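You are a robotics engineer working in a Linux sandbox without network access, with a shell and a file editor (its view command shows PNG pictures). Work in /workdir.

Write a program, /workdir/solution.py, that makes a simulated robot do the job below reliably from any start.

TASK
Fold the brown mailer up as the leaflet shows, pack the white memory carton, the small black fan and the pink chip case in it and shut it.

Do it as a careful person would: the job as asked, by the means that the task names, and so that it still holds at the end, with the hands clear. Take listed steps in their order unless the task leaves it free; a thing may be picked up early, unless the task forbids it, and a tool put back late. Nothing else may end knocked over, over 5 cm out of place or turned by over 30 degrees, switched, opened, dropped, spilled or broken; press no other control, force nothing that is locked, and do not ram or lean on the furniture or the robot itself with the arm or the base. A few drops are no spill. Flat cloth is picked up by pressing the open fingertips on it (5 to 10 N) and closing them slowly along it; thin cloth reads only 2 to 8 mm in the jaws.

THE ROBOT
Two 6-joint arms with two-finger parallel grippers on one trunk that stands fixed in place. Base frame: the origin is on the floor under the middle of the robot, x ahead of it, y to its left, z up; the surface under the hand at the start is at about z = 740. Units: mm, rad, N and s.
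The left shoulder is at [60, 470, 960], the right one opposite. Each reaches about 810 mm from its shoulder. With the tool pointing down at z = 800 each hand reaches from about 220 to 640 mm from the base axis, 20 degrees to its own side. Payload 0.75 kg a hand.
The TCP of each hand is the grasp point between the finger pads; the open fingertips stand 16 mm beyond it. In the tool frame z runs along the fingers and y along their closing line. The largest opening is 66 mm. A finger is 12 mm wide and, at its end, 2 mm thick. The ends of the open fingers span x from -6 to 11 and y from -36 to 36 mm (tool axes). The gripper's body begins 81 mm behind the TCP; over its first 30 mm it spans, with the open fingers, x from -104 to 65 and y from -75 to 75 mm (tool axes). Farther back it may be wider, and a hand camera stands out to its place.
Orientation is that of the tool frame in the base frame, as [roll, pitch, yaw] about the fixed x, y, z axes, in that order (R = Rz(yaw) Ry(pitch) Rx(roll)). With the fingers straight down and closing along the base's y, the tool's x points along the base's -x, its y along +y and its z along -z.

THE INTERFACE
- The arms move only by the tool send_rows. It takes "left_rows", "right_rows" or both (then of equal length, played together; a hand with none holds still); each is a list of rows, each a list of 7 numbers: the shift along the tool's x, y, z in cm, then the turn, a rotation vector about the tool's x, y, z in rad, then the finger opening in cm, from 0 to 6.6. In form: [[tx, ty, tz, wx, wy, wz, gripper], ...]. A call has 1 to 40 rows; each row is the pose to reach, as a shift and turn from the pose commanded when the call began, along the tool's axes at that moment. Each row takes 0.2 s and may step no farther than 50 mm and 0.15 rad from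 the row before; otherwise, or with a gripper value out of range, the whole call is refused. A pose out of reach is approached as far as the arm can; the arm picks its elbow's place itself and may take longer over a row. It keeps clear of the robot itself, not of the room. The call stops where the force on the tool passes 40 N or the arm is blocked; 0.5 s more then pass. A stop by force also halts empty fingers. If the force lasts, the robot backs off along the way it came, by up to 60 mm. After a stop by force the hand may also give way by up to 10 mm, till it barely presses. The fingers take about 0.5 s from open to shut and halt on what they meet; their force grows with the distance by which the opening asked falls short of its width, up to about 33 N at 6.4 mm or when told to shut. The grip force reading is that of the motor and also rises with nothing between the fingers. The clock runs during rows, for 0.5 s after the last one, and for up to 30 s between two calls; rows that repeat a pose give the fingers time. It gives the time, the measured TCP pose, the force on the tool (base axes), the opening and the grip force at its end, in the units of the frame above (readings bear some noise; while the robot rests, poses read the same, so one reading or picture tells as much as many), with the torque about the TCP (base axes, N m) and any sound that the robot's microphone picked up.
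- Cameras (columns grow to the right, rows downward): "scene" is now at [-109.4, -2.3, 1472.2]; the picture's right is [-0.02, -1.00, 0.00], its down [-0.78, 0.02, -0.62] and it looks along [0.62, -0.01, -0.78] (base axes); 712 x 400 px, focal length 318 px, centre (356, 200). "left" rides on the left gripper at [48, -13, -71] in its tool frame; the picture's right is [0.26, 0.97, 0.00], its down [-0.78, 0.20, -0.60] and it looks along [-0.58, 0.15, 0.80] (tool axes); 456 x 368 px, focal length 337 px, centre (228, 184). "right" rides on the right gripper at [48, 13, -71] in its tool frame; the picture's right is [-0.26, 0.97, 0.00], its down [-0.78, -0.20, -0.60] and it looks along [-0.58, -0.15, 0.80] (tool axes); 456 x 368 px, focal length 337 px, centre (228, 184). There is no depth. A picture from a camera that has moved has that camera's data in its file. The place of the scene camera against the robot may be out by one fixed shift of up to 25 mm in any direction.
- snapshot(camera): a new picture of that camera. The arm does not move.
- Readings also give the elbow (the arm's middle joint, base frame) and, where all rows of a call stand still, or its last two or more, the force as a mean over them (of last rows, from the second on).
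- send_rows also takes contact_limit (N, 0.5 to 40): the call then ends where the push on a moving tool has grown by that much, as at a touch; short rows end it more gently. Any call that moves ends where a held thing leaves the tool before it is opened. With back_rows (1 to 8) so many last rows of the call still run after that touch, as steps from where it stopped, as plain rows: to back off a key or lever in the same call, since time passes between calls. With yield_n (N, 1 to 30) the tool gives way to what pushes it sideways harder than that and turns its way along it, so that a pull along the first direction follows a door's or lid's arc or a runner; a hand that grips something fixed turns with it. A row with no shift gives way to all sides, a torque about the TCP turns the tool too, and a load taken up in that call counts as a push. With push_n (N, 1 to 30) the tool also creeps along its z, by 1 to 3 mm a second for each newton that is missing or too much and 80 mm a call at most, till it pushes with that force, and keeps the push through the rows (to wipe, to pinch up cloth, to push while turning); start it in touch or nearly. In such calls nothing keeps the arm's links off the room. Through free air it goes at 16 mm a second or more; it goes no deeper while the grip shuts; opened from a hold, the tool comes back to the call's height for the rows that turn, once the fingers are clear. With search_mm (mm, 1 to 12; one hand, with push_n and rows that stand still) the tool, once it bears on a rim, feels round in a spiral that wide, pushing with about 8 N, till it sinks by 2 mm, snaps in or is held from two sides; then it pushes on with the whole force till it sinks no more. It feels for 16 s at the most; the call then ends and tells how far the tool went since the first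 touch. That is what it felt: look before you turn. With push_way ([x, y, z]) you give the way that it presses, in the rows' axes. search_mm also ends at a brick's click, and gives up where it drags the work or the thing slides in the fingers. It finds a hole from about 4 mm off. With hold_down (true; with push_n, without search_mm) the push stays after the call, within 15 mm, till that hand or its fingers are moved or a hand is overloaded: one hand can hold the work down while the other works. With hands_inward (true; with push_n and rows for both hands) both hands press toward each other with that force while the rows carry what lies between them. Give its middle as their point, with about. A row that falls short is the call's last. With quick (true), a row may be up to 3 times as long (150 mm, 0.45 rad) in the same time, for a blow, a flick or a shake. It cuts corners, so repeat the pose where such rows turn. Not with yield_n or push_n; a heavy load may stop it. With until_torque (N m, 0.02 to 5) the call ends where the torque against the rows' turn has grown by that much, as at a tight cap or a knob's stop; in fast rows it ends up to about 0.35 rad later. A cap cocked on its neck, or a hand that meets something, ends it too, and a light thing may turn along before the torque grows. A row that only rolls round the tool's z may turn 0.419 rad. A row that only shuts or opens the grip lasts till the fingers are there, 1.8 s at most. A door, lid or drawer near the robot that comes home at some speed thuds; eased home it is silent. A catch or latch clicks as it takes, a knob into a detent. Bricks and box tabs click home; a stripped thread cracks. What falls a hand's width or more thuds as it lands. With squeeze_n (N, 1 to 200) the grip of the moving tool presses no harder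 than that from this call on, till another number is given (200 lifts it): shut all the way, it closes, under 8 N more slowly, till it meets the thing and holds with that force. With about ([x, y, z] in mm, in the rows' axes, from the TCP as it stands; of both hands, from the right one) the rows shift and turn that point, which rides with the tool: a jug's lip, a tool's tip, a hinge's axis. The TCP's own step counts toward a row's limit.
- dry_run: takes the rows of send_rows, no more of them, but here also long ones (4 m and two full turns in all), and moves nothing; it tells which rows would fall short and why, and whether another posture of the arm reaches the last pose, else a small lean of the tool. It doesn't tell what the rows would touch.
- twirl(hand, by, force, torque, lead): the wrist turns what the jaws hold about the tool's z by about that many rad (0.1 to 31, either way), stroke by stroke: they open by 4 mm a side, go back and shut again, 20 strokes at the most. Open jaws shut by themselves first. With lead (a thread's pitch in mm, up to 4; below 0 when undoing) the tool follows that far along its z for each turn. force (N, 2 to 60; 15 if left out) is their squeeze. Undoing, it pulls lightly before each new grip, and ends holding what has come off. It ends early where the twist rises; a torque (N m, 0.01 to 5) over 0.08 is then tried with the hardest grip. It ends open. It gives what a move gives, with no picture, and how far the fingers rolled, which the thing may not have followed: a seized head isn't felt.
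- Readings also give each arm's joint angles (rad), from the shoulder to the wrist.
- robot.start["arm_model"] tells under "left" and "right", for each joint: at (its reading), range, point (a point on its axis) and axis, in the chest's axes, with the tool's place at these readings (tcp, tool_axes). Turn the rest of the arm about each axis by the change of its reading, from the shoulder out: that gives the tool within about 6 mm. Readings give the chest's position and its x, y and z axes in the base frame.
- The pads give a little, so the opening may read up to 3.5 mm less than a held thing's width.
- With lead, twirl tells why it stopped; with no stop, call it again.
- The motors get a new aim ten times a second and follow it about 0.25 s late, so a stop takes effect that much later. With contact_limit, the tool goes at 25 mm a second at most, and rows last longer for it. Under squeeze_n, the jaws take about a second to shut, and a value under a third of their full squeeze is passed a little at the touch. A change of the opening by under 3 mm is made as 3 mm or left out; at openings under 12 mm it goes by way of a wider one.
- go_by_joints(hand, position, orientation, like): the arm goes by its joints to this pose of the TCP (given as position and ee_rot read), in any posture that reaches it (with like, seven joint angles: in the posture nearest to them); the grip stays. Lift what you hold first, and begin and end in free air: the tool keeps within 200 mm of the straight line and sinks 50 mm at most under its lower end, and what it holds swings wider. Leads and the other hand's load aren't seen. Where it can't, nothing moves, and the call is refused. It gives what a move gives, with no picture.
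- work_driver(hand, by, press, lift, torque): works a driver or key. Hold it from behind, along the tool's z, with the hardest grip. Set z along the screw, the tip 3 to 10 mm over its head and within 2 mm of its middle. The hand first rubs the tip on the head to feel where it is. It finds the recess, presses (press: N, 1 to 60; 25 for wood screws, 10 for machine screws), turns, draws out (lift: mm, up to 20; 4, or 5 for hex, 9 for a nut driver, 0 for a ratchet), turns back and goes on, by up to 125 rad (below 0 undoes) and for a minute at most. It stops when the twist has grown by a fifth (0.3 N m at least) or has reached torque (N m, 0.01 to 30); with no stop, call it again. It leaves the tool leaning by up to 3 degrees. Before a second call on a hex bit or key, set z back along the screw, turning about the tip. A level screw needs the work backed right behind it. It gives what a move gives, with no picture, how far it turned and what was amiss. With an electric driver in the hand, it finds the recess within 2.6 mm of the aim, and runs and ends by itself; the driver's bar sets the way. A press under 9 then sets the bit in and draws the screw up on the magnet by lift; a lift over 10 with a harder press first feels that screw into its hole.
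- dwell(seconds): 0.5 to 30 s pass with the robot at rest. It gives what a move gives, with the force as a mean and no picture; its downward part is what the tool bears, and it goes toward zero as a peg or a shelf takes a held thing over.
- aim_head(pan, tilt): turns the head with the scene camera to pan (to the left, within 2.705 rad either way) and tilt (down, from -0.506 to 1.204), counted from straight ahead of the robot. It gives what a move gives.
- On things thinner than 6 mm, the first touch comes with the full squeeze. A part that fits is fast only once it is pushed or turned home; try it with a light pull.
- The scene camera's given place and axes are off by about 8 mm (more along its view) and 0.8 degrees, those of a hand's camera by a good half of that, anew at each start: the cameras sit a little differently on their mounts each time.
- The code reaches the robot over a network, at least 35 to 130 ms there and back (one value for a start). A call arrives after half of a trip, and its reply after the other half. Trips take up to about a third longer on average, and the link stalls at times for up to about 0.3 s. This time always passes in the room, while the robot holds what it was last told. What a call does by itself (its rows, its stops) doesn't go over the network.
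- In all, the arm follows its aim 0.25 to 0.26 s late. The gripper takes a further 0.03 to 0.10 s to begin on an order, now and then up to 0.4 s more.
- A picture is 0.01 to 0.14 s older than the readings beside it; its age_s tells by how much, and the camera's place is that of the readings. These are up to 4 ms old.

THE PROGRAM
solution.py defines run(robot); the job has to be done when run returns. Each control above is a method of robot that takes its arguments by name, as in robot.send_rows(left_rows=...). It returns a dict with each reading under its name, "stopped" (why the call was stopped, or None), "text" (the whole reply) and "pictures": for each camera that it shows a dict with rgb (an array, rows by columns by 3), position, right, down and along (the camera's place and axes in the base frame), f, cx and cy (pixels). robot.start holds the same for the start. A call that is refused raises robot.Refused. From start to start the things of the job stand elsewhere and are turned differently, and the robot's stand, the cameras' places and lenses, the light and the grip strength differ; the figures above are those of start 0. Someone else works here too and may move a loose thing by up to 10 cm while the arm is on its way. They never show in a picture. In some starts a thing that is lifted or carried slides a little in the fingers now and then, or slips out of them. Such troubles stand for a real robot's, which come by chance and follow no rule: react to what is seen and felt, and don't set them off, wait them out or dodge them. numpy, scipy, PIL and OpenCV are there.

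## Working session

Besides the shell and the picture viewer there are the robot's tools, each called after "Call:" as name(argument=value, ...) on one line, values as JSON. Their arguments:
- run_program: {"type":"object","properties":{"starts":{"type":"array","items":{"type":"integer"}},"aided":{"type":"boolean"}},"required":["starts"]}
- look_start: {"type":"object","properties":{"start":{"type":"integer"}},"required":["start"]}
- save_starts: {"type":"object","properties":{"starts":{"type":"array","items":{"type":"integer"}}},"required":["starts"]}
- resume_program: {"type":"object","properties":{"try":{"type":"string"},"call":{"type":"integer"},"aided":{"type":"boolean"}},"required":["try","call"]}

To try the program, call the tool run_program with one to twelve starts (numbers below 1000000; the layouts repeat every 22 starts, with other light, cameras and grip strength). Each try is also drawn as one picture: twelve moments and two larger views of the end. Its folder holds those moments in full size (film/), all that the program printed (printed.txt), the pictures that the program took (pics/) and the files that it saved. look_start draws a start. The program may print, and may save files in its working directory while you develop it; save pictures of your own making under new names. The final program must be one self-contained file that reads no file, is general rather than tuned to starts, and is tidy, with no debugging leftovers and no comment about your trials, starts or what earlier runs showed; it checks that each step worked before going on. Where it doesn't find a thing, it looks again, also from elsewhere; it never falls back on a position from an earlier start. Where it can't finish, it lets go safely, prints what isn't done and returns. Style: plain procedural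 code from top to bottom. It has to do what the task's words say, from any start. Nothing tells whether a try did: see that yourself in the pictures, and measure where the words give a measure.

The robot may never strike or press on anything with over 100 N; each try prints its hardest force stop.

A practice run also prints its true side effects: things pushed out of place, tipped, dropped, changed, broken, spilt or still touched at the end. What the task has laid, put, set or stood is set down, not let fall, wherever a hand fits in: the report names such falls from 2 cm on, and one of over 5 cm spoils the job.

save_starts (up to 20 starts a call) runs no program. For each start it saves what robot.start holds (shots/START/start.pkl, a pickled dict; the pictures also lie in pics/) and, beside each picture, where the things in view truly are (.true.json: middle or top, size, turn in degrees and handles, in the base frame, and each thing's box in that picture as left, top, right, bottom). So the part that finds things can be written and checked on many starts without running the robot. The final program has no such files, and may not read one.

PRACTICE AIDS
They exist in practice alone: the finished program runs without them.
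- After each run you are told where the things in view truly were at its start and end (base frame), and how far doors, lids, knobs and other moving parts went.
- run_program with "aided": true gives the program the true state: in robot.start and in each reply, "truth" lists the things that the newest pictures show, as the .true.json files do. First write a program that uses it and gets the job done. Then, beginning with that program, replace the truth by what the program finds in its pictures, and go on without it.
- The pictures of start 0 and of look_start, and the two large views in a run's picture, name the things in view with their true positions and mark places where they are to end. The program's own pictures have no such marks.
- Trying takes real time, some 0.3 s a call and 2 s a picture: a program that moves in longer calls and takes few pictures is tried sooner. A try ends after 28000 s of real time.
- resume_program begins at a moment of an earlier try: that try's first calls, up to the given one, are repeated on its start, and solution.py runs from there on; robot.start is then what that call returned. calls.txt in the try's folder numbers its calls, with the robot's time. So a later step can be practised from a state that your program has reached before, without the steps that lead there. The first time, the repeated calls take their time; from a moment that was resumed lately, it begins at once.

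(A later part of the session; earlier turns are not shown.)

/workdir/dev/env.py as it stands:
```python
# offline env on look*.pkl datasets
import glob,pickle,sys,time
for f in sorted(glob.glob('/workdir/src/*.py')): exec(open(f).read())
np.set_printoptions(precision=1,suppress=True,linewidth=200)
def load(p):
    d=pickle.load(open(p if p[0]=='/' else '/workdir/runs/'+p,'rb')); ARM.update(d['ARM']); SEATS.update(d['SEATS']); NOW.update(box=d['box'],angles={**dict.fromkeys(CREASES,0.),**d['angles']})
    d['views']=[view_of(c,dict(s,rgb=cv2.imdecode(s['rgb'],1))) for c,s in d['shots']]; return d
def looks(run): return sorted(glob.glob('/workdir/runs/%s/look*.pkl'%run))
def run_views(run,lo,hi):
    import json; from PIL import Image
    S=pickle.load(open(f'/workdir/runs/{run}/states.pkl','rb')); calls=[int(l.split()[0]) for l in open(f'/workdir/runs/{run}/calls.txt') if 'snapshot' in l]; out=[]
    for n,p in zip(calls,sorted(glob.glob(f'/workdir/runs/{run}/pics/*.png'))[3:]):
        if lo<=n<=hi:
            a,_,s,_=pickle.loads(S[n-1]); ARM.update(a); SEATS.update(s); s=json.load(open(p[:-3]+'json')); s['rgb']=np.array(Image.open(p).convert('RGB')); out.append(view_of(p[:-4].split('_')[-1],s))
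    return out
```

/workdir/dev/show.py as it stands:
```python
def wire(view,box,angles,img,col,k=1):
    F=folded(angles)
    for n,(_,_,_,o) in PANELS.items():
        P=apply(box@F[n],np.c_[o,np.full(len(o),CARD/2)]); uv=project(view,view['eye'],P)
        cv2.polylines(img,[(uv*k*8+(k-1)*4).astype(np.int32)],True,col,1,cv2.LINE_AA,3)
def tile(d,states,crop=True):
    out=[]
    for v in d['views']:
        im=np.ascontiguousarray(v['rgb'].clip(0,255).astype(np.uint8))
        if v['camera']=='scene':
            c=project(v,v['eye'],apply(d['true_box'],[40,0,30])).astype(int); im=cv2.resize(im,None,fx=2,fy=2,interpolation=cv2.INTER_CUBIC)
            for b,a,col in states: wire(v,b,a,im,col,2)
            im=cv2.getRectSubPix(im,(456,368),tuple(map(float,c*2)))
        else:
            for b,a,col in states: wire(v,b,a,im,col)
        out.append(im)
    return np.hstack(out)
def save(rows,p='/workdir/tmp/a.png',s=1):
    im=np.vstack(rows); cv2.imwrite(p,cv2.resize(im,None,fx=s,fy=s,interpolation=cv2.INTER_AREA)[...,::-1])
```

```bash
cd /workdir && for s in 0 2 8 10 11; do echo "=== $s"; grep  "hold_wall:5\|shut_lid:1[4-8]\|fold_tuck:21\|PACKED" runs/071_start$s/out.txt | cut -c1-175 | tail -8; done; for s in 3 5 15 17; do grep PACKED runs/071_start$s/out.txt | tail -1; done; ls runs/071_start15 | head -70 | tr '\n' ' '; cat tmp/v.py
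```

```text
=== 0
417 PACKED m [ -1.2 -54.5   3. ] -178 t0 f [-1.7 54.4  3. ] 177 t0 c [-2.1 -3.6  3. ] 180 t0
494 hold_wall:5 r 1,-91,72 g56.6/2 F-5,-8,16  box3,5,-1,t0
502 LOOK 34 fold_tuck:21 t996 (407,104,-2) was box5,6,-2,t0 lid=7 tk=52 bw=89 | err box-1,2,0,t0  True 1s
509 shut_lid:14 l -25,35,80 g54.3/1 F3,-6,-1 lid=72 tk=103 box1,2,-1,t0
510 shut_lid:15 l -28,36,80 g53.9/0 F-6,5,3  box1,2,-1,t0
511 shut_lid:16 l -32,37,84 g66.0/0 F-3,4,4  box1,2,-1,t0
512 shut_lid:17 l -38,37,62 g65.8/0 F2,2,14 lid=91 tk=88 box1,2,-1,t0
513 shut_lid:18 l -42,37,127 g65.9/0 F-1,0,-4  box1,2,-1,t0
=== 2
497 PACKED m [ -0.2 -55.9   3. ] 4 t0 f [10.9 51.3  3. ] -9 t0 c [ 0.8 -3.5  3. ] 0 t0
573 hold_wall:5 r 1,-91,73 g55.6/0 F-2,-4,15  box2,3,-1,t0
581 LOOK 39 fold_tuck:21 t1147 (407,102,-1) was box2,3,-1,t0 lid=7 tk=51 bw=90 | err box-2,0,0,t0  True 1s
587 shut_lid:14 l -23,34,85 g54.2/1 F4,-6,1 lid=70 tk=109 
588 shut_lid:15 l -27,35,82 g53.9/0 F-6,6,2 tk=102 
589 shut_lid:16 l -34,35,87 g65.8/0 F-6,6,0  box-1,2,-1,t0
590 shut_lid:17 l -39,34,63 g65.8/0 F2,-2,5 lid=91 tk=88 box-1,2,-1,t0
591 shut_lid:18 l -40,35,132 g65.8/0 F-1,1,-6  box-1,2,-1,t0
=== 8
454 PACKED m [  1.7 -55.8   3. ] -179 t0 f [ 4.7 56.7  3. ] 178 t0 c [ 1.5 -2.8  3. ] -180 t0
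531 hold_wall:5 r -0,-90,72 g56.4/2 F-9,-11,17  box4,4,-1,t0
539 LOOK 36 fold_tuck:21 t1036 (399,102,-2) was box6,5,-2,t0 lid=6 tk=53 bw=90 | err box-2,0,0,t0 Rw+13 True 1s
545 shut_lid:14 l -21,34,85 g54.5/2 F2,-7,-0 lid=69 tk=107 
546 shut_lid:15 l -25,35,83 g54.1/0 F-7,6,2 tk=102 
547 shut_lid:16 l -31,36,88 g66.0/0 F-6,5,2  
548 shut_lid:17 l -37,36,64 g66.0/0 F3,-0,6 lid=89 tk=90 
549 shut_lid:18 l -38,34,134 g66.0/0 F-0,1,-5  
=== 10
451 PACKED m [  0.  -53.7   3. ] -178 t0 f [ 5.7 49.5  3. ] 174 t0 c [-0.7 -3.5  3. ] 179 t0
524 hold_wall:5 r 1,-92,72 g56.0/0 F-3,-5,16  box2,0,0,t0
532 LOOK 36 fold_tuck:21 t1053 (409,102,-1) was box3,0,-1,t0 lid=8 tk=51 bw=90 | err   True 1s
539 shut_lid:14 l -22,32,85 g54.6/1 F3,-6,-0 lid=68 Rw=91 tk=111 
540 shut_lid:15 l -26,33,84 g54.2/1 F-6,5,4 tk=103 
541 shut_lid:16 l -30,35,88 g66.1/0 F-5,6,2  
542 shut_lid:17 l -36,35,63 g66.1/0 F2,0,6 lid=91 tk=89 
543 shut_lid:18 l -37,33,133 g66.1/0 F0,1,-5  
=== 11
571 PACKED m [  1.4 -56.6   3. ] -176 t0 f [ 6.4 51.6  3. ] 174 t0 c [ 1.4 -4.2  3. ] 179 t0
648 hold_wall:5 r 1,-92,71 g56.6/2 F-5,-6,16  box5,3,-1,t0
656 LOOK 44 fold_tuck:21 t1244 (404,102,-1) was box6,3,-1,t0 lid=7 tk=51 bw=90 | err   True 1s
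662 shut_lid:14 l -20,33,85 g54.1/1 F5,-7,-1 lid=68 tk=102 box4,0,-3,t0
663 shut_lid:15 l -24,33,85 g54.1/1 F-4,5,2  box4,0,-3,t0
664 shut_lid:16 l -29,35,89 g66.0/0 F-3,5,2  box4,0,-3,t0
665 shut_lid:17 l -35,36,63 g66.0/0 F4,-2,4 lid=90 tk=90 box4,0,-3,t0
666 shut_lid:18 l -38,35,133 g66.0/0 F-1,1,-5  box4,0,-3,t0
491 PACKED m [  2.4 -55.1   3. ] -177 t0 f [ 5.4 53.1  3. ] 176 t0 c [ 1.5 -2.8  3. ] -180 t0
402 PACKED m [  5.7 -44.5   3. ] 180 t0 f [ 0.6 49.5  3. ] 3 t0 c [5.7 0.1 3. ] -0 t0
399 PACKED m [  4.4 -51.5   3. ] 180 t0 f [ 9.  51.1  3. ] 179 t0 c [ 4.3 -1.3  3. ] -179 t0
463 PACKED m [  7.3 -54.3   3. ] -177 t0 f [ 8.3 53.2  3. ] -96 t0 c [ 3.6 -3.5  3. ] 180 t0
calls.txt film film.png look001.pkl look002.pkl look003.pkl look004.pkl look005.pkl look006.pkl look007.pkl look008.pkl look009.pkl look010.pkl look011.pkl look012.pkl look013.pkl look014.pkl look015.pkl look016.pkl look017.pkl look018.pkl look019.pkl look020.pkl look021.pkl look022.pkl look023.pkl look024.pkl look025.pkl look026.pkl look027.pkl look028.pkl look029.pkl look030.pkl look031.pkl look032.pkl look033.pkl look034.pkl look035.pkl look036.pkl out.txt pics printed.txt solution.py states.pkl exec(open('/workdir/dev/env.py').read()); exec(open('/workdir/dev/show.py').read())
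L=looks(sys.argv[1]); rows=[]
for k in sys.argv[2].split(','):
    d=load(L[int(k)-1]); rows.append(tile(d,[(d['true_box'],d['true_angles'],(0,255,0))] if len(sys.argv)<4 else []))
save(rows)
```

View /workdir/runs/071_start15/film.png

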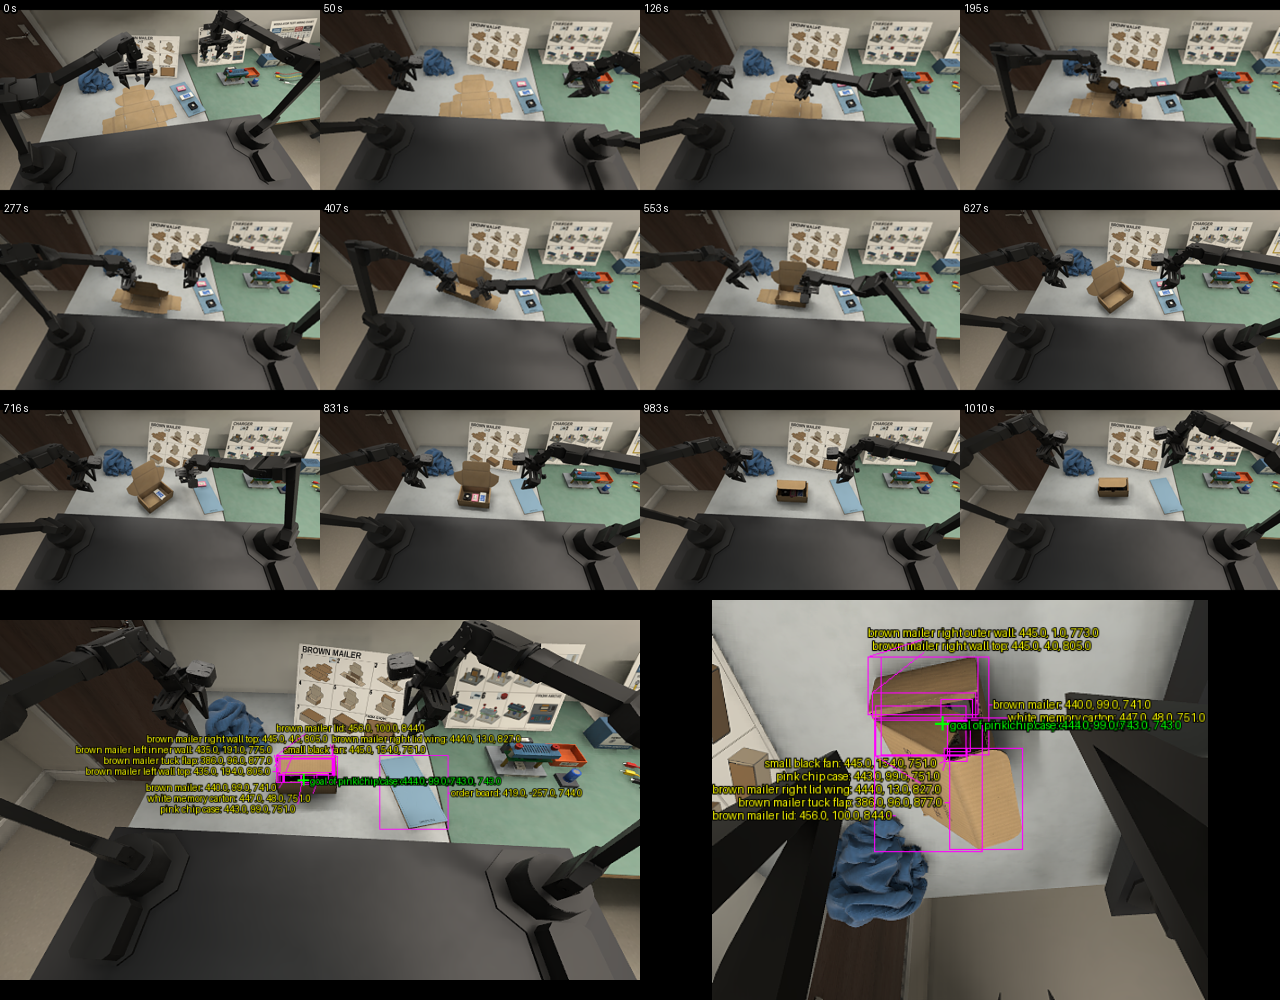

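```bash
cd /workdir && for s in 1 ; do echo "=== $s"; tail -22 runs/071_start$s/out.txt | cut -c1-185; done; echo === 7; grep -A60 -m1 "right_back_wall" runs/071_start7/out.txt | cut -c1-150 | grep -v "roll_side:[68]" | head -48
```

```text
=== 1
181 crease_front:9w l 30,57,252 g1.9/34 F13,-1,-2  box-31,-1,0,t61
182 crease_front:10 r -109,-90,70 g0.0/24 F2,11,-3 fw=34 bw=1 lid=29 box-53,-8,2,t53
183 crease_front:11 l 119,51,101 g1.8/33 F2,-1,3 bw=5 lid=84 box-1,-13,1,t2
186 LOOK 9 crease_front:12 t348 (391,141,-10) was box-1,-13,1,t2 fw=31 bw=10 lid=79 | err box-2,0,0,t2 bw+5 lid-5 True 1s
187 raise_back:1 l 91,79,99 g1.8/33 F12,-6,-1  box-26,11,4,t2
190 LOOK 10 raise_back:2 t352 (369,156,-7) was box0,-4,1,t2 bw=11 lid=79 | err box-1,0,0,t2 bw+6 lid-5 True 1s
191 hold_down:6 r -20,-51,56 g65.9/0 F-4,-12,2  box-1,1,-1,t2
196 hold_down:6e1.5 r -20,-44,14 g65.9/0 F3,10,-3  box0,2,-1,t2
197 hold_down:6 r -23,-49,6 g65.9/0 F-1,-5,24 bw=14 lid=77 box0,2,-1,t0
198 hold_down:6 r -23,-49,6 g65.9/0 F1,2,17  box0,2,-1,t0
199 raise_back:5 l 66,62,151 g2.9/33 F20,0,-3 bw=101 lid=-26 box-2,2,0,t2
200 raise_back:6 l 46,62,148 g2.9/33 F17,3,1 bw=111 lid=-29 Rw=-3 box-3,3,0,t1
201 raise_back:7 r -70,-169,131 g65.9/0 F4,8,-4 bw=68 lid=4 box-64,-17,1,t3
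202 raise_back:8 l 20,52,145 g1.9/34 F12,-4,6 lid=19 box-70,-15,1,t1
205 LOOK 11 raise_back:9 t375 (369,156,-7) was box-70,-15,1,t0 bw=125 lid=-40 | err box-70,-15,1,t0 bw+58 lid-59 False 1s
208 LOOK 12 raise_back:9 t377 (369,156,-7) was box-70,-15,1,t0 fw=30 bw=125 lid=-40 tk=-0 Lf=1 Lb=2 Lw=-1 Lo=3 Lt=2 Li=2 Rf=2 Rb=0 Rw=-0 Ro=1 Rt=0 Ri=0 | err box-70,-15,1,t0 bw+58 lid-5
208 GIVEUP the mailer does not look as it should ['fold_walls', 'raise_back', 'look', 'attempts']
209 let_go:7 l 20,52,145 g25.9/0 F-1,0,-0 bw=66 lid=13 box-71,-15,2,t0
210 let_go:8 l 24,56,220 g25.9/0 F0,-0,-5 lid=9 box-78,-12,5,t5
211 let_go:7 r 12,-236,216 g65.9/0 F-4,-5,-1 bw=63 box-78,-12,5,t5
212 let_go:8 r 11,-252,271 g65.9/0 F0,1,-4  box-78,-12,5,t4
212 END t 385.8 fw=32 Ro=0 Rf=1 bw=63 Lf=0 Lo=0 Rt=0 Rb=0 Lt=0 Lb=1 Ri=-0 Li=-0 Lw=1 lid=9 tk=-0 Rw=-1
=== 7
268 right_back_wall:3 r -8,-99,128 g39.6/0 F-7,-11,-1 Ro=48 Rt=1 box-4,0,-1,t0
271 right_back_wall:4e3.1 r 28,-96,29 g39.6/0 F-1,-1,-4 Ro=37 box-4,0,-1,t0
272 right_back_wall:5 r 28,-95,30 g2.0/25 F3,6,-0 Rb=90 box-4,0,-1,t0
273 right_back_wall:6 r 28,-94,31 g2.6/7 F6,9,1  box-4,0,-1,t0
274 right_back_wall:7 r 24,-95,24 g2.6/6 F7,8,8 bw=92 box-5,0,-1,t0
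275 right_back_wall:8 r 18,-96,18 g39.4/0 F0,-0,2 Ro=30 box-5,0,-1,t0
276 right_back_wall:9 r -6,-96,136 g39.6/0 F-1,-1,-5 Ro=37 box-6,-1,-1,t0
281 roll_side:7e1.2 r -0,-248,67 g65.6/0 F-0,-1,-6  box-7,0,-1,t0
283 roll_side:10 r 1,-81,51 g54.2/0 F-8,-13,3 Rt=84 Ri=32 box-5,2,0,t0
284 roll_side:10 r 0,-79,39 g46.4/0 F2,0,5 Rt=99 box-5,2,0,t0
285 roll_side:10 r 1,-80,29 g36.7/1 F2,4,6 Ri=44 box-6,1,0,t0
286 STOP roll_side:10 stopped in row 3 (right hand): the held thing left the tool; the commanded pose is now the []
286 roll_side:10 r -0,-83,21 g29.9/1 F2,3,1 Ri=56 box-6,2,0,t0
287 roll_side:11 r 4,-92,31 g8.7/22 F6,8,-7 Rt=71 Ri=109 box-3,2,1,t2
288 roll_side:13 r 4,-92,31 g8.7/22 F5,6,-6  box-3,2,1,t2
289 roll_side:17 r 2,-93,25 g9.0/6 F-1,2,7 Rt=74 Ri=106 box-4,2,0,t1
290 roll_side:17 r 2,-93,24 g9.2/6 F-5,-5,8 Rt=79 Ri=101 box-4,3,0,t0
291 roll_side:19 r 2,-94,29 g8.5/25 F6,9,-8  box-4,1,0,t1
292 lock_wall:8 r 3,-92,35 g50.2/0 F-2,-1,-4  box-4,1,0,t1
293 lock_wall:9 r 2,-93,134 g50.2/0 F-2,-1,-5  box-4,1,0,t1
297 LOOK 17 lock_wall:10 t589 (363,88,1) was box-4,1,0,t1 Ro=55 Rt=45 Ri=50 Rf=90 Rb=90 | err box-4,1,0,t1 bw-4 Ro-35 Rt-34 Lb-5 Ri-50 False 1s
300 LOOK 18 lock_wall:10 t592 (361,94,1) was box-4,1,0,t1 fw=86 bw=90 lid=-14 tk=3 Lf=1 Lb=-50 Lw=4 Lo=-1 Lt=1 Li=3 Rf=90 Rb=90 Rw=-3 Ro=84 Rt=118 Ri=
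305 roll_side:7e1.4 r -1,-248,67 g66.0/0 F-0,-1,-4  box-2,-5,0,t1
307 roll_side:10 r -0,-81,48 g54.1/0 F-10,-14,0  box-2,-5,0,t1
308 HEARD heard: click, click
308 roll_side:10 r 1,-82,36 g46.1/1 F0,1,3  box-3,-4,0,t1
309 roll_side:10 r 2,-84,26 g38.6/1 F2,0,4 Ri=99 box-3,-3,0,t0
310 roll_side:10 r 1,-88,18 g29.8/0 F6,9,-4  box-2,-2,0,t0
311 roll_side:11 r 2,-97,19 g8.3/25 F11,13,-2 Rt=82 box-2,-2,1,t0
312 roll_side:13 r 2,-97,19 g8.3/25 F10,12,-3  box-3,-2,1,t0
313 roll_side:17 r 2,-97,18 g9.2/7 F-0,-1,11  box-3,-2,0,t0
314 roll_side:17 r 2,-97,14 g9.2/7 F-1,-4,11  box-3,-2,1,t0
315 roll_side:19 r 0,-99,17 g8.3/25 F-0,-2,-7  box-3,-4,0,t1
316 lock_wall:8 r 3,-95,24 g49.6/0 F10,13,-4  box-4,-4,0,t1
317 lock_wall:9 r 0,-96,120 g49.6/0 F-2,-2,-5  box-4,-5,0,t1
320 LOOK 19 lock_wall:10 t627 (359,94,1) was box-4,-5,0,t1 Ro=84 Rt=112 Ri=57 Rf=89 Rb=96 | err box-2,-5,0,t1 Rb+6 Ro-6 Rt+31 Lb-5 Ri-41 True 1s
325 roll_side:7e0.8 r 0,-249,68 g65.6/0 F2,2,-4  box-2,-5,-1,t1
327 roll_side:10 r 2,-82,49 g53.7/0 F-10,-15,1  box-3,-5,-1,t1
328 roll_side:10 r 2,-81,37 g46.1/0 F2,2,4  box-3,-4,-1,t0
329 roll_side:10 r 3,-84,25 g38.2/1 F1,2,4  box-2,-3,0,t0
330 roll_side:10 r 3,-88,19 g30.3/0 F9,13,-4  box-2,-3,0,t0
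331 roll_side:11 r 4,-97,19 g8.5/25 F10,13,-3  box-1,-2,0,t0
332 roll_side:13 r 4,-98,20 g8.3/25 F10,12,-4  box-1,-3,0,t0
333 roll_side:17 r 4,-98,18 g9.2/6 F-0,-2,11  box-2,-3,0,t0
334 roll_side:17 r 4,-98,14 g9.2/6 F2,-1,12  box-2,-3,0,t0
335 roll_side:19 r 1,-100,17 g8.3/25 F0,-3,-7  box-3,-5,-1,t1
336 lock_wall:8 r 3,-96,25 g50.5/0 F7,9,-3  box-3,-5,-1,t1
337 lock_wall:9 r 2,-97,120 g50.5/0 F-1,-2,-5  box-3,-5,-1,t1
```

```bash
cd /workdir && grep -A70 -m1 "take_front" runs/071_start13/out.txt | cut -c1-160 | head -50
```

```text
202 take_front:9 l -144,57,93 g43.8/0 F1,-0,4  box0,-2,0,t0
204 take_front:10e1.7 l -102,55,16 g43.8/0 F4,-2,-6  box0,-2,0,t0
205 take_front:11 l -95,55,27 g5.4/33 F-1,3,9 fw=40 
206 take_front:12 l -101,56,40 g2.2/33 F6,-5,-5 fw=52 box-17,0,0,t2
207 take_front:17 l -48,54,44 g2.2/33 F-9,2,4 fw=102 box2,-3,0,t2
208 take_front:18 l -60,55,45 g2.2/34 F8,-3,-2 fw=88 box1,-2,0,t1
209 take_front:19 l -60,52,45 g2.6/33 F2,-4,8  box0,-2,-1,t1
210 fold_sides:1 l -58,52,43 g2.2/33 F-13,6,18 fw=91 box-1,-2,-1,t0
213 LOOK 12 fold_sides:2 t415 (404,141,-20) was box-2,9,2,t0 fw=91 | err box0,-2,0,t0 Lb-4 True 1s
214 fold_front_ear:5 r -84,-175,81 g0.0/25 F1,2,4  box0,-2,0,t0
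218 fold_front_ear:6e2.4 r -82,-136,28 g0.0/25 F-0,1,-5  box0,-2,-1,t0
219 fold_front_ear:7 r -31,-64,31 g0.0/25 F-1,-12,2 Rf=150 box2,-3,-1,t0
220 fold_front_ear:8w r -32,-63,31 g0.0/25 F-1,-7,3  box2,-3,-1,t0
221 fold_front_ear:9 r 10,-153,61 g0.0/25 F3,9,-6 Rf=90 box2,-3,-1,t0
222 fold_back_ear:14 r 59,-220,60 g0.0/25 F3,7,-6  box2,-4,-1,t0
226 fold_back_ear:15e2.4 r 117,-122,15 g0.0/25 F-0,1,-5  box2,-4,-1,t0
227 fold_back_ear:16 r 37,-58,22 g0.0/25 F-2,-10,4 Rb=157 box2,-4,-1,t0
228 fold_back_ear:17w r 38,-58,22 g0.0/25 F-1,-6,2  box2,-4,-1,t0
229 fold_back_ear:18 r 12,-208,100 g0.0/25 F2,7,-7 Rb=94 Rf=73 box2,-4,-1,t0
232 LOOK 13 fold_ears:6 t467 (404,136,-21) was box2,-5,-1,t0 Rf=76 Rb=94 | err  Lb-4 True 1s
233 raise_side:11 r 14,-246,94 g65.9/0 F0,1,3  
234 raise_side:14 l -56,58,69 g2.2/33 F7,-0,-4 fw=82 Lt=3 box4,0,0,t10
237 raise_side:15e2.0 r 15,-187,34 g65.9/0 F1,2,-5  box4,0,0,t10
238 raise_side:16 l -59,56,43 g2.2/33 F-5,9,24 Ro=6 fw=91 Rt=8 Ri=7 box-2,3,-1,t0
239 raise_side:17 r 15,-66,119 g65.9/0 F-3,-10,2 Ro=3 box1,2,0,t0
240 raise_side:18w r 14,-65,120 g65.9/0 F-2,-5,2  box1,2,0,t0
241 raise_side:19 r 14,-258,158 g65.9/0 F3,8,-4 Ri=-1 box1,3,0,t0
244 LOOK 14 raise_flap:3 t495 (406,138,-21) was box2,2,0,t0 Ro=14 | err  Ro+11 Lb-4 Rt-7 True 1s
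245 raise_side:11 r 14,-246,94 g65.9/0 F1,1,4 Rt=32 
246 raise_side:14 l -59,55,68 g2.2/33 F3,-0,-5 fw=83 box2,-1,0,t10
251 raise_side:15e1.4 r 17,-186,35 g65.9/0 F3,3,-5 bw=92 Ro=15 fw=77 Rt=59 Ri=7 box1,5,-1,t12
252 raise_side:16 l -60,54,43 g2.6/33 F-5,9,24 fw=88 box2,5,2,t0
253 raise_side:17 r 16,-66,121 g65.9/0 F-3,-11,1 Ro=3 Rf=76 box2,5,2,t0
254 raise_side:18w r 15,-65,121 g65.9/0 F-2,-9,1  box3,4,2,t0
255 raise_side:19 r 16,-256,159 g65.9/0 F3,8,-4 Ri=-0 box3,4,2,t0
258 LOOK 15 raise_flap:3 t524 (409,142,-19) was box3,4,2,t0 Ro=14 | err  Ro+11 Rt-60 True 1s
259 raise_side:11 r 14,-245,93 g65.9/0 F1,1,3 Rt=32 
260 raise_side:14 l -59,53,68 g2.2/33 F7,-1,-4 fw=82 box0,-6,-1,t10
265 raise_side:15e9.8 r 16,-183,45 g66.2/0 F-5,-9,28 Ro=10 fw=88 Rt=69 Ri=12 box2,16,-1,t10
266 raise_side:16 l -57,67,41 g2.2/32 F-10,24,25 Ro=-0 fw=91 box1,16,0,t0
267 raise_side:17 r 18,-71,99 g65.9/0 F-3,-8,2 Ro=4 fw=88 Rt=49 Ri=-0 box4,4,0,t0
268 raise_side:18w r 18,-70,99 g65.9/0 F-1,-6,2  box4,4,0,t0
269 raise_side:19 r 17,-262,143 g65.9/0 F3,8,-4  box4,4,0,t0
272 LOOK 16 raise_flap:3 t553 (413,144,-19) was box4,3,0,t0 Ro=9 | err  Ro+6 Rt-48 Rw+4 True 1s
272 GIVEUP the right flap does not come up ['fold_sides', 'raise_flap', 'attempts']
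273 let_go:7 l -65,46,34 g26.2/0 F-1,1,3 fw=54 box15,-3,-1,t2
274 let_go:8 l -64,82,89 g26.2/0 F0,-1,-6 bw=90 fw=50 box17,-2,-3,t0
275 lift_clear:3 l -64,83,110 g26.2/0 F-0,-1,-6  box17,-2,-3,t0
276 let_go:7 r 19,-247,219 g65.9/0 F-1,-4,-0  box17,-2,-3,t0
277 let_go:8 r 19,-267,274 g65.9/0 F1,2,-5  box17,-2,-3,t0
```

```bash
cd /workdir && for p in "raise_back:[5-9] " ; do for s in 0 1 2 3 5 7 8 10 11 13 15 17; do grep -E "$p" runs/071_start$s/out.txt | grep -v "raise_back:7" | sed "s/^[0-9]* /$s /" | cut -c1-125; done; done
```

```text
0 raise_back:5 l 67,68,146 g2.5/33 F15,9,3 bw=107 lid=-35 box-1,4,0,t0
0 raise_back:6 l 47,69,144 g2.2/33 F15,9,11 bw=117 lid=-38 Rw=-9 box-1,4,0,t0
0 raise_back:8 l 16,51,131 g2.2/33 F4,-1,11 bw=136 lid=-58 box-16,-15,1,t0
0 LOOK 8 raise_back:9 t298 (357,174,-7) was box-16,-15,1,t0 bw=136 lid=-58 | err box-2,0,0,t0  True 1s
1 raise_back:5 l 66,62,151 g2.9/33 F20,0,-3 bw=101 lid=-26 box-2,2,0,t2
1 raise_back:6 l 46,62,148 g2.9/33 F17,3,1 bw=111 lid=-29 Rw=-3 box-3,3,0,t1
1 raise_back:8 l 20,52,145 g1.9/34 F12,-4,6 lid=19 box-70,-15,1,t1
1 LOOK 11 raise_back:9 t375 (369,156,-7) was box-70,-15,1,t0 bw=125 lid=-40 | err box-70,-15,1,t0 bw+58 lid-59 False 1s
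1 LOOK 12 raise_back:9 t377 (369,156,-7) was box-70,-15,1,t0 fw=30 bw=125 lid=-40 tk=-0 Lf=1 Lb=2 Lw=-1 Lo=3 Lt=2 Li=2 Rf=2 R
2 raise_back:5 l 66,60,151 g2.8/33 F16,3,5 bw=106 lid=-32 
2 raise_back:6 l 48,60,150 g2.4/33 F17,3,10 bw=114 Rw=-18 
2 raise_back:8 l 16,50,136 g2.1/33 F6,-3,12 bw=136 lid=-57 box-16,-10,1,t0
2 LOOK 13 raise_back:9 t437 (358,149,-7) was box-16,-10,1,t0 bw=134 lid=-55 | err  Rw+4 True 1s
3 raise_back:5 l 69,65,154 g3.8/23 F13,7,4 bw=99 lid=-22 tk=-4 box0,2,0,t0
3 raise_back:6 l 48,66,147 g2.6/23 F15,6,11 bw=118 lid=-39 Rw=-9 tk=-1 box0,2,0,t0
3 raise_back:8 l 16,49,134 g2.2/23 F6,-2,11 bw=136 lid=-58 box-13,-15,1,t0
3 LOOK 13 raise_back:9 t436 (358,140,-6) was box-13,-15,1,t0 bw=135 lid=-56 | err   True 1s
5 raise_back:5 l 65,61,149 g2.5/33 F15,3,5 bw=107 lid=-34 box-3,0,0,t0
5 raise_back:6 l 47,61,148 g2.1/33 F17,4,10 bw=117 Rw=-16 lid=-39 box-3,0,1,t0
5 raise_back:8 l 15,50,136 g2.0/33 F5,-1,13 bw=136 lid=-56 box-14,-11,1,t0
5 LOOK 7 raise_back:9 t268 (359,150,-7) was box-14,-11,1,t0 bw=136 lid=-55 | err   True 1s
7 raise_back:5 l 67,61,151 g3.1/26 F18,2,4 bw=102 lid=-27 
7 raise_back:6 l 48,61,147 g2.4/25 F16,3,9 bw=116 lid=-37 Rw=-13 
7 raise_back:8 l 18,50,135 g2.2/25 F6,-3,11 bw=135 lid=-56 box-12,-9,1,t0
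7 LOOK 10 raise_back:9 t350 (360,148,-6) was box-12,-9,1,t0 bw=133 lid=-53 | err   True 1s
8 raise_back:5 l 65,60,151 g3.0/28 F16,5,4 bw=104 lid=-30 
8 raise_back:6 l 47,60,150 g2.5/28 F17,3,11 bw=112 Rw=-19 
8 raise_back:8 l 15,50,136 g2.3/28 F5,-1,11 bw=135 lid=-56 box-16,-10,1,t0
8 LOOK 10 raise_back:9 t343 (355,152,-8) was box-16,-10,1,t0 bw=132 lid=-52 | err  Rw+7 lid+4 True 1s
10 raise_back:5 l 70,64,154 g3.8/25 F14,6,3 bw=97 lid=-19 tk=-4 
10 raise_back:6 l 50,64,148 g2.4/26 F15,6,10 bw=115 lid=-36 Rw=-11 tk=-2 
10 raise_back:8 l 19,50,135 g2.4/25 F5,-1,10 bw=136 lid=-57 box-13,-16,1,t0
10 LOOK 9 raise_back:9 t320 (360,144,-6) was box-13,-16,1,t0 bw=134 lid=-54 | err   True 1s
11 raise_back:5 l 67,60,151 g2.8/33 F17,3,5 bw=105 lid=-30 
11 raise_back:6 l 47,60,148 g2.3/31 F16,3,8 bw=117 lid=-39 Rw=-14 
11 raise_back:8 l 17,50,137 g2.1/31 F6,-2,12 bw=135 lid=-55 box-12,-9,1,t0
11 LOOK 17 raise_back:9 t547 (360,149,-7) was box-12,-9,1,t0 bw=133 lid=-52 | err   True 1s
13 raise_back:5 l 66,60,150 g2.6/33 F16,3,5 bw=106 lid=-33 
13 raise_back:6 l 49,60,150 g2.2/33 F17,3,11 bw=114 Rw=-17 
13 raise_back:8 l 18,50,136 g2.2/32 F5,-2,12 bw=136 lid=-56 box-12,-7,1,t0
13 LOOK 9 raise_back:9 t315 (357,162,-8) was box-12,-7,1,t0 bw=134 lid=-54 | err box2,1,0,t0  True 1s
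15 raise_back:5 l 66,63,151 g2.7/33 F16,4,5 bw=106 lid=-33 
15 raise_back:6 l 49,62,148 g2.1/33 F16,4,10 bw=117 lid=-40 Rw=-14 
15 raise_back:8 l 17,50,136 g2.1/33 F5,-0,11 bw=136 lid=-56 box-10,-11,1,t0
15 LOOK 7 raise_back:9 t261 (362,148,-7) was box-10,-11,1,t0 bw=134 lid=-53 | err   True 1s
17 raise_back:5 l 66,61,152 g2.5/32 F15,4,4 bw=108 lid=-34 
17 raise_back:6 l 48,61,152 g2.3/31 F18,4,11 bw=114 Rw=-19 
17 raise_back:8 l 15,49,138 g2.3/31 F5,-1,12 bw=136 lid=-57 box-16,-11,1,t0
17 LOOK 10 raise_back:9 t346 (356,149,-7) was box-16,-11,1,t0 bw=134 lid=-53 | err  Rw+7 True 1s
```

```bash
cd /workdir && for s in 0 2 3 5 7 8 10 11 13 15 17; do echo "$s: $(grep -E "fold_(front|back)_ear:(7|9|16|18) |LOOK.*fold_ears" runs/071_start$s/out.txt | sed -E 's/^[0-9]+ fold_(.).*_ear:([0-9]+) (.) [^ ]+ [^ ]+ [^ ]+ /\1\2 /; s/box[^ ]*//g; s/^[0-9]+ LOOK.*was/LOOK/; s/True.*//' | tr '\n' ';' | tr -s ' ')"; done
```

```text
0: f7 Rf=151 ;f9 Rf=90 ;b16 Rb=152 ;b18 Rb=91 ;LOOK Rf=84 Rb=87 | err Rb-4 Rf-6 ;f7 Lf=166 ;f9 Lf=99 ;b16 Lb=162 ;b18 ;LOOK Lf=98 Lb=94 | err Lb-68 ;
2: f7 Rf=150 ;f9 Rf=90 ;b16 Rf=100 Rb=147 bw=90 ;b18 Rf=89 Rb=89 ;LOOK Rf=85 Rb=88 | err ;f7 Lf=170 ;f9 Lf=102 ;b16 Lb=157 ;b18 ;LOOK Lf=98 Lb=92 | err ;
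3: f7 Rf=146 ;f9 Rf=87 ;b16 Rb=158 ;b18 bw=83 Rb=95 ;LOOK Rf=86 Rb=93 | err ;f7 Lf=171 ;f9 Lf=102 ;b16 Lb=152 ;b18 ;LOOK Lf=102 Lb=89 | err ;
5: f7 Rf=157 ;f9 Rf=94 ;b16 Rb=154 Rf=98 bw=90 ;b18 Rb=93 Rf=94 ;LOOK Rf=87 Rb=90 | err Rf-7 ;f7 Lf=172 ;f9 Lf=103 ;b16 Lb=154 ;b18 ;LOOK Lf=100 Lb=92 | err ;
7: f7 Rf=146 ;f9 Rf=87 ;b16 bw=92 Rb=156 Rf=90 ;b18 Rb=94 Rf=87 ;LOOK Rf=88 Rb=90 | err Rb-4 Lb-5 ;
8: f7 Rf=146 ;f9 Rf=87 ;b16 Rf=96 Rb=155 ;b18 Rf=87 Rb=93 ;LOOK Rf=86 Rb=92 | err ;f7 Lf=168 ;f9 Lf=100 ;b16 Lb=160 ;b18 ;LOOK Lf=98 Lb=96 | err ;
10: f7 Rf=146 ;f9 Rf=87 ;b16 Rb=154 Rf=93 ;b18 Rb=93 Rf=87 ;LOOK Rf=80 Rb=88 | err Rb-5 Rf-7 ;f7 Lf=170 ;f9 Lf=102 ;b16 Lb=157 ;b18 ;LOOK Lf=100 Lb=91 | err ;
11: f7 Rf=148 ;f9 Rf=89 ;b16 Rf=94 Rb=154 ;b18 Rf=89 Rb=92 ;LOOK Rf=86 Rb=92 | err ;f7 Lf=168 ;f9 Lf=100 ;b16 Lb=159 ;b18 ;LOOK Lf=98 Lb=94 | err ;
13: f7 Rf=150 ;f9 Rf=90 ;b16 Rb=157 ;b18 Rb=94 Rf=73 ;LOOK Rf=76 Rb=94 | err Lb-4 ;
15: f7 Rf=150 ;f9 Rf=90 ;b16 bw=90 Rf=96 Rb=155 ;b18 Rf=90 Rb=93 ;LOOK Rf=85 Rb=90 | err Rf-5 ;f7 Lf=171 ;f9 Lf=102 ;b16 Lb=157 ;b18 ;LOOK Lf=100 Lb=92 | err ;
17: f7 Rf=153 ;f9 Rf=92 ;b16 Rb=154 bw=90 Rf=96 ;b18 Rb=92 ;LOOK Rf=86 Rb=91 | err Rf-6 ;f7 Lf=170 ;f9 Lf=101 ;b16 Lb=157 ;b18 ;LOOK Lf=100 Lb=93 | err ;
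```

```bash
cd /workdir && for s in 0 1 2 3 5 7 8 10 11 13 15 17; do echo "$s: $(grep -E "LOOK" runs/071_start$s/out.txt | awk '{print $4}' | cut -d: -f1 | uniq -c | awk '{printf "%s%s ",$2,($1>1?"*"$1:"")}' | cut -c1-150)"; done; grep -h "False" runs/071_start*/out.txt | cut -c1-120; grep -B100 -m1 "crease_front" runs/071_start11/out.txt | grep -E "LOOK|crack_lid:7|stand_lid_up:1[0-9]|STOP" | cut -c1-140
```

```text
0: survey drag*2 crack_lid crease_front*2 raise_back*2 overfold_back drag fold_sides fold_ears raise_flap fold_sides*2 fold_ears raise_flap pack_all*2 sh
1: survey drag*2 crack_lid take_lid drag crack_lid crease_front*2 raise_back*3 
2: survey drag*2 crack_lid take_lid crack_lid take_lid drag crack_lid crease_front*2 raise_back*2 overfold_back drag fold_sides fold_ears raise_flap fold
3: survey drag*2 crack_lid take_lid crack_lid take_lid drag crack_lid crease_front*2 raise_back*2 overfold_back drag fold_sides fold_ears raise_flap fold
5: survey drag crack_lid crease_front*2 raise_back*2 overfold_back drag fold_sides fold_ears raise_flap fold_sides*2 fold_ears raise_flap pack_all*2 shut
7: survey drag crack_lid take_lid drag crack_lid crease_front*2 raise_back*2 overfold_back drag fold_sides fold_ears raise_flap fold_sides lock_wall*4 
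8: survey drag crack_lid take_lid drag crack_lid crease_front*2 raise_back*2 overfold_back drag fold_sides fold_ears raise_flap fold_sides*2 fold_ears ra
10: survey drag crack_lid take_lid crack_lid crease_front*2 raise_back*2 overfold_back drag*2 fold_sides fold_ears raise_flap fold_sides*2 fold_ears raise
11: survey drag crack_lid take_lid drag crack_lid take_lid crack_lid take_lid drag crack_lid take_lid crack_lid crease_front*2 raise_back*2 overfold_back 
13: survey drag crack_lid take_lid crack_lid crease_front*2 raise_back*2 overfold_back drag fold_sides fold_ears raise_flap*3 
15: survey drag crack_lid crease_front*2 raise_back*2 overfold_back drag fold_sides fold_ears raise_flap fold_sides*2 fold_ears raise_flap pack_all*2 shut
17: survey drag crack_lid take_lid drag crack_lid crease_front*2 raise_back*2 overfold_back drag fold_sides fold_ears raise_flap fold_sides*2 fold_ears ra
205 LOOK 11 raise_back:9 t375 (369,156,-7) was box-70,-15,1,t0 bw=125 lid=-40 | err box-70,-15,1,t0 bw+58 lid-59 False 1
208 LOOK 12 raise_back:9 t377 (369,156,-7) was box-70,-15,1,t0 fw=30 bw=125 lid=-40 tk=-0 Lf=1 Lb=2 Lw=-1 Lo=3 Lt=2 Li=2
504 LOOK 35 press_lid:10 t997 (400,97,-0) was box41,0,3,t0 lid=90 bw=90 | err box41,0,3,t0 Rt-5 Ri+6 lid+44 tk+8 False 1
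509 LOOK 36 press_lid:10 t1001 (400,97,-0) was box41,0,3,t0 fw=89 bw=90 lid=90 tk=63 Lf=90 Lb=90 Lw=93 Lo=89 Lt=82 Li=98
568 LOOK 39 press_lid:10 t1094 (400,99,-1) was box41,-3,1,t0 lid=90 bw=90 | err box41,-3,1,t0 lid+44 tk+8 False 1s
500 LOOK 34 shut_lid:20 t998 (400,99,-0) was box-17,17,5,t0 lid=90 tk=92 bw=90 | err box-17,17,5,t0 lid+83 tk+25 False 1
297 LOOK 17 lock_wall:10 t589 (363,88,1) was box-4,1,0,t1 Ro=55 Rt=45 Ri=50 Rf=90 Rb=90 | err box-4,1,0,t1 bw-4 Ro-35 Rt
81 crack_lid:7 l 164,105,70 g32.2/0 F11,-4,-3  box-3,-1,2,t0
85 LOOK 3 crack_lid:10 t174 (290,139,3) was box-3,-1,2,t0 lid=-2 bw=2 | err   True 1s
92 LOOK 4 take_lid:15 t185 (289,140,3) was  lid=-0 bw=1 | err   True 1s
113 LOOK 5 drag:16 t217 (287,139,-3) was box2,0,0,t0  | err   True 1s
132 crack_lid:7 l 165,106,72 g31.5/0 F13,-3,-2  box-3,0,2,t0
136 LOOK 6 crack_lid:10 t263 (284,139,-1) was box-3,0,2,t0 lid=-1 bw=2 | err   True 2s
143 LOOK 7 take_lid:15 t274 (284,139,-1) was  lid=-1 bw=1 | err   True 1s
161 crack_lid:7 l 165,105,73 g32.2/0 F11,-3,-2  box-3,-1,2,t0
165 LOOK 8 crack_lid:10 t319 (281,138,2) was box-3,-1,2,t0 lid=-1 bw=2 | err   True 1s
172 LOOK 9 take_lid:15 t330 (281,139,2) was  lid=-1 bw=2 | err   True 1s
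193 LOOK 10 drag:16 t362 (284,140,-4) was   | err   True 1s
211 crack_lid:7 l 164,106,72 g32.9/0 F11,-4,-4  box-3,-1,2,t0
215 LOOK 11 crack_lid:10 t405 (281,139,-1) was box-3,-1,2,t0 lid=1 bw=2 | err   True 1s
222 LOOK 12 take_lid:15 t416 (280,140,-1) was  lid=1 bw=1 | err   True 1s
240 crack_lid:7 l 169,111,73 g32.7/2 F16,-1,-1 Lw=9 lid=43 box-2,0,2,t0
244 LOOK 13 crack_lid:10 t461 (278,140,1) was box-2,0,2,t0 lid=14 bw=2 | err   True 1s
251 stand_lid_up:11 l 122,50,93 g50.1/0 F-6,6,0 Lw=1 lid=83 box6,0,-4,t0
252 stand_lid_up:12 l 124,52,94 g2.3/31 F-3,5,1 lid=93 box5,0,-3,t0
```

```bash
cd /workdir && grep -h "ITEM" runs/071_start*/out.txt | awk '{print $4}' | cut -d: -f1 | sort | uniq -c; grep  "ITEM" runs/071_start*/out.txt | sed 's/runs.071_start//; s/.out.txt//' | grep -E "close_in" | sed -E 's/ITEM [0-9]+ close_in:[0-9]+//; s/\[[^]]*\] -?[0-9]+ / /; s/array//' | cut -c1-90 | head -40; grep -h CAL runs/071_start*/out.txt | cut -c1-110
```

```text
     27 close_in
     27 pick
0:329  memory carton  0.71 err (([-1.6, -1.3,  0. ]), 1)
0:359  fan  0.83 err (([-1.6, -0.8,  0. ]), 0)
0:398  chip case  0.93 err (([-1.3, -1.2,  0. ]), 0)
10:360  memory carton  0.70 err (([3.1, 1.3, 0. ]), 0)
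10:390  fan  0.86 err (([3.5, 0.6, 0. ]), 0)
10:431  chip case  0.92 err (([3.6, 2.3, 0. ]), 0)
11:487  memory carton  0.70 err (([3.3, 1.3, 0. ]), 0)
11:513  fan  0.84 err (([2.3, 2. , 0. ]), 0)
11:553  chip case  0.84 err (([3.5, 1.5, 0. ]), 0)
15:310  memory carton  0.75 err (([ 0.1, -0.3,  0. ]), 1)
15:337  fan  0.83 err (([ 0.5, -0.6,  0. ]), 1)
15:378  chip case  0.94 err (([ 0.4, -0.6,  0. ]), 0)
17:381  memory carton  0.77 err (([ 3.4, -0.2,  0. ]), 1)
17:408  fan  0.86 err (([3.2, 0.8, 0. ]), 0)
17:443  chip case  0.92 err (([3.4, 1.8, 0. ]), 1)
2:406  memory carton  0.74 err (([2.5, 0.4, 0. ]), 0)
2:433  fan  0.84 err (([ 3. , -0.1,  0. ]), 1)
2:475  chip case  0.94 err (([ 2.3, -0.4,  0. ]), 1)
3:403  memory carton  0.72 err (([-2.7, -0.5,  0. ]), -1)
3:431  fan  0.80 err (([-3.7, -0.2,  0. ]), 0)
3:472  chip case  0.95 err (([-3.1, -0.4,  0. ]), 0)
5:307  memory carton  0.74 err (([4.5, 2.7, 0. ]), 0)
5:336  fan  0.79 err (([3.9, 1.5, 0. ]), 0)
5:381  chip case  0.93 err (([ 3., -0.,  0.]), 0)
8:361  memory carton  0.69 err (([1.9, 2. , 0. ]), 0)
8:390  fan  0.80 err (([2.8, 0.8, 0. ]), 0)
8:431  chip case  0.87 err (([2.6, 4.7, 0. ]), 0)
34 CAL t 88.1 [341.9 211.7] -22.3 G (array([ 1.9, -2.3]), np.float64(-0.3)) [-0.2  0.1 -0.2  1.8 -0.7  0.9] [-
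34 CAL t 85.5 [336.8 184.5] 27.3 G (array([ 2.8, -4.5]), np.float64(-0.7)) [ 1.3  0.1 -0.1 -1.  -2.2  0.9] [-0
34 CAL t 90.0 [280.1 107.6] -18.3 G (array([7.1, 0.6]), np.float64(-0.3)) [ 1.3  0.3  0.2 -4.  -2.9  2.5] [-0.
34 CAL t 85.8 [313.3 180.2] 13.4 G (array([-2.7, -0.8]), np.float64(-0.6)) [ 0.3  0.4 -0.6 -0.1  1.2 -0.4] [-0
34 CAL t 86.1 [286.3 190.1] -23.0 G (array([4.3, 0.1]), np.float64(-1.0)) [ 1.2  0.5 -0.4 -2.6 -1.5 -1.2] [-1.
34 CAL t 86.8 [298.2  73.3] 7.8 G (array([ 0.2, -1.7]), np.float64(-0.2)) [ 0.7  0.2 -0.1 -1.  -0.6  1.3] [ 0.
34 CAL t 85.8 [275.3 163.5] 24.3 G (array([2.3, 0.5]), np.float64(-0.7)) [ 1.2  0.2  0.  -3.3 -1.5 -0.3] [-0.1
34 CAL t 85.0 [387.2 178.5] 16.0 G (array([3.2, 1.5]), np.float64(-0.0)) [ 0.2  0.3 -0.3 -1.5 -0.4 -0.1] [ 0.6
34 CAL t 84.8 [407.3 189.4] 0.1 G (array([ 0.3, -3.6]), np.float64(0.1)) [-1.7 -0.4  0.3  5.6 -0.5  2. ] [ 0.8
34 CAL t 87.9 [322.9 231.2] -6.2 G (array([-1.1,  0.2]), np.float64(-0.2)) [ 0.6  0.1  0.2 -1.7 -0.4  1.5] [ 1
34 CAL t 86.7 [274.8 208.1] 26.9 G (array([-6.2,  1.1]), np.float64(-0.1)) [ 0.5 -0.2  0.5 -1.7  1.4  2.2] [ 2
34 CAL t 86.3 [322.8 224. ] 11.6 G (array([5.8, 3. ]), np.float64(-0.4)) [ 0.5  0.3 -0.2 -2.7 -0.9 -0.3] [-0.6
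```

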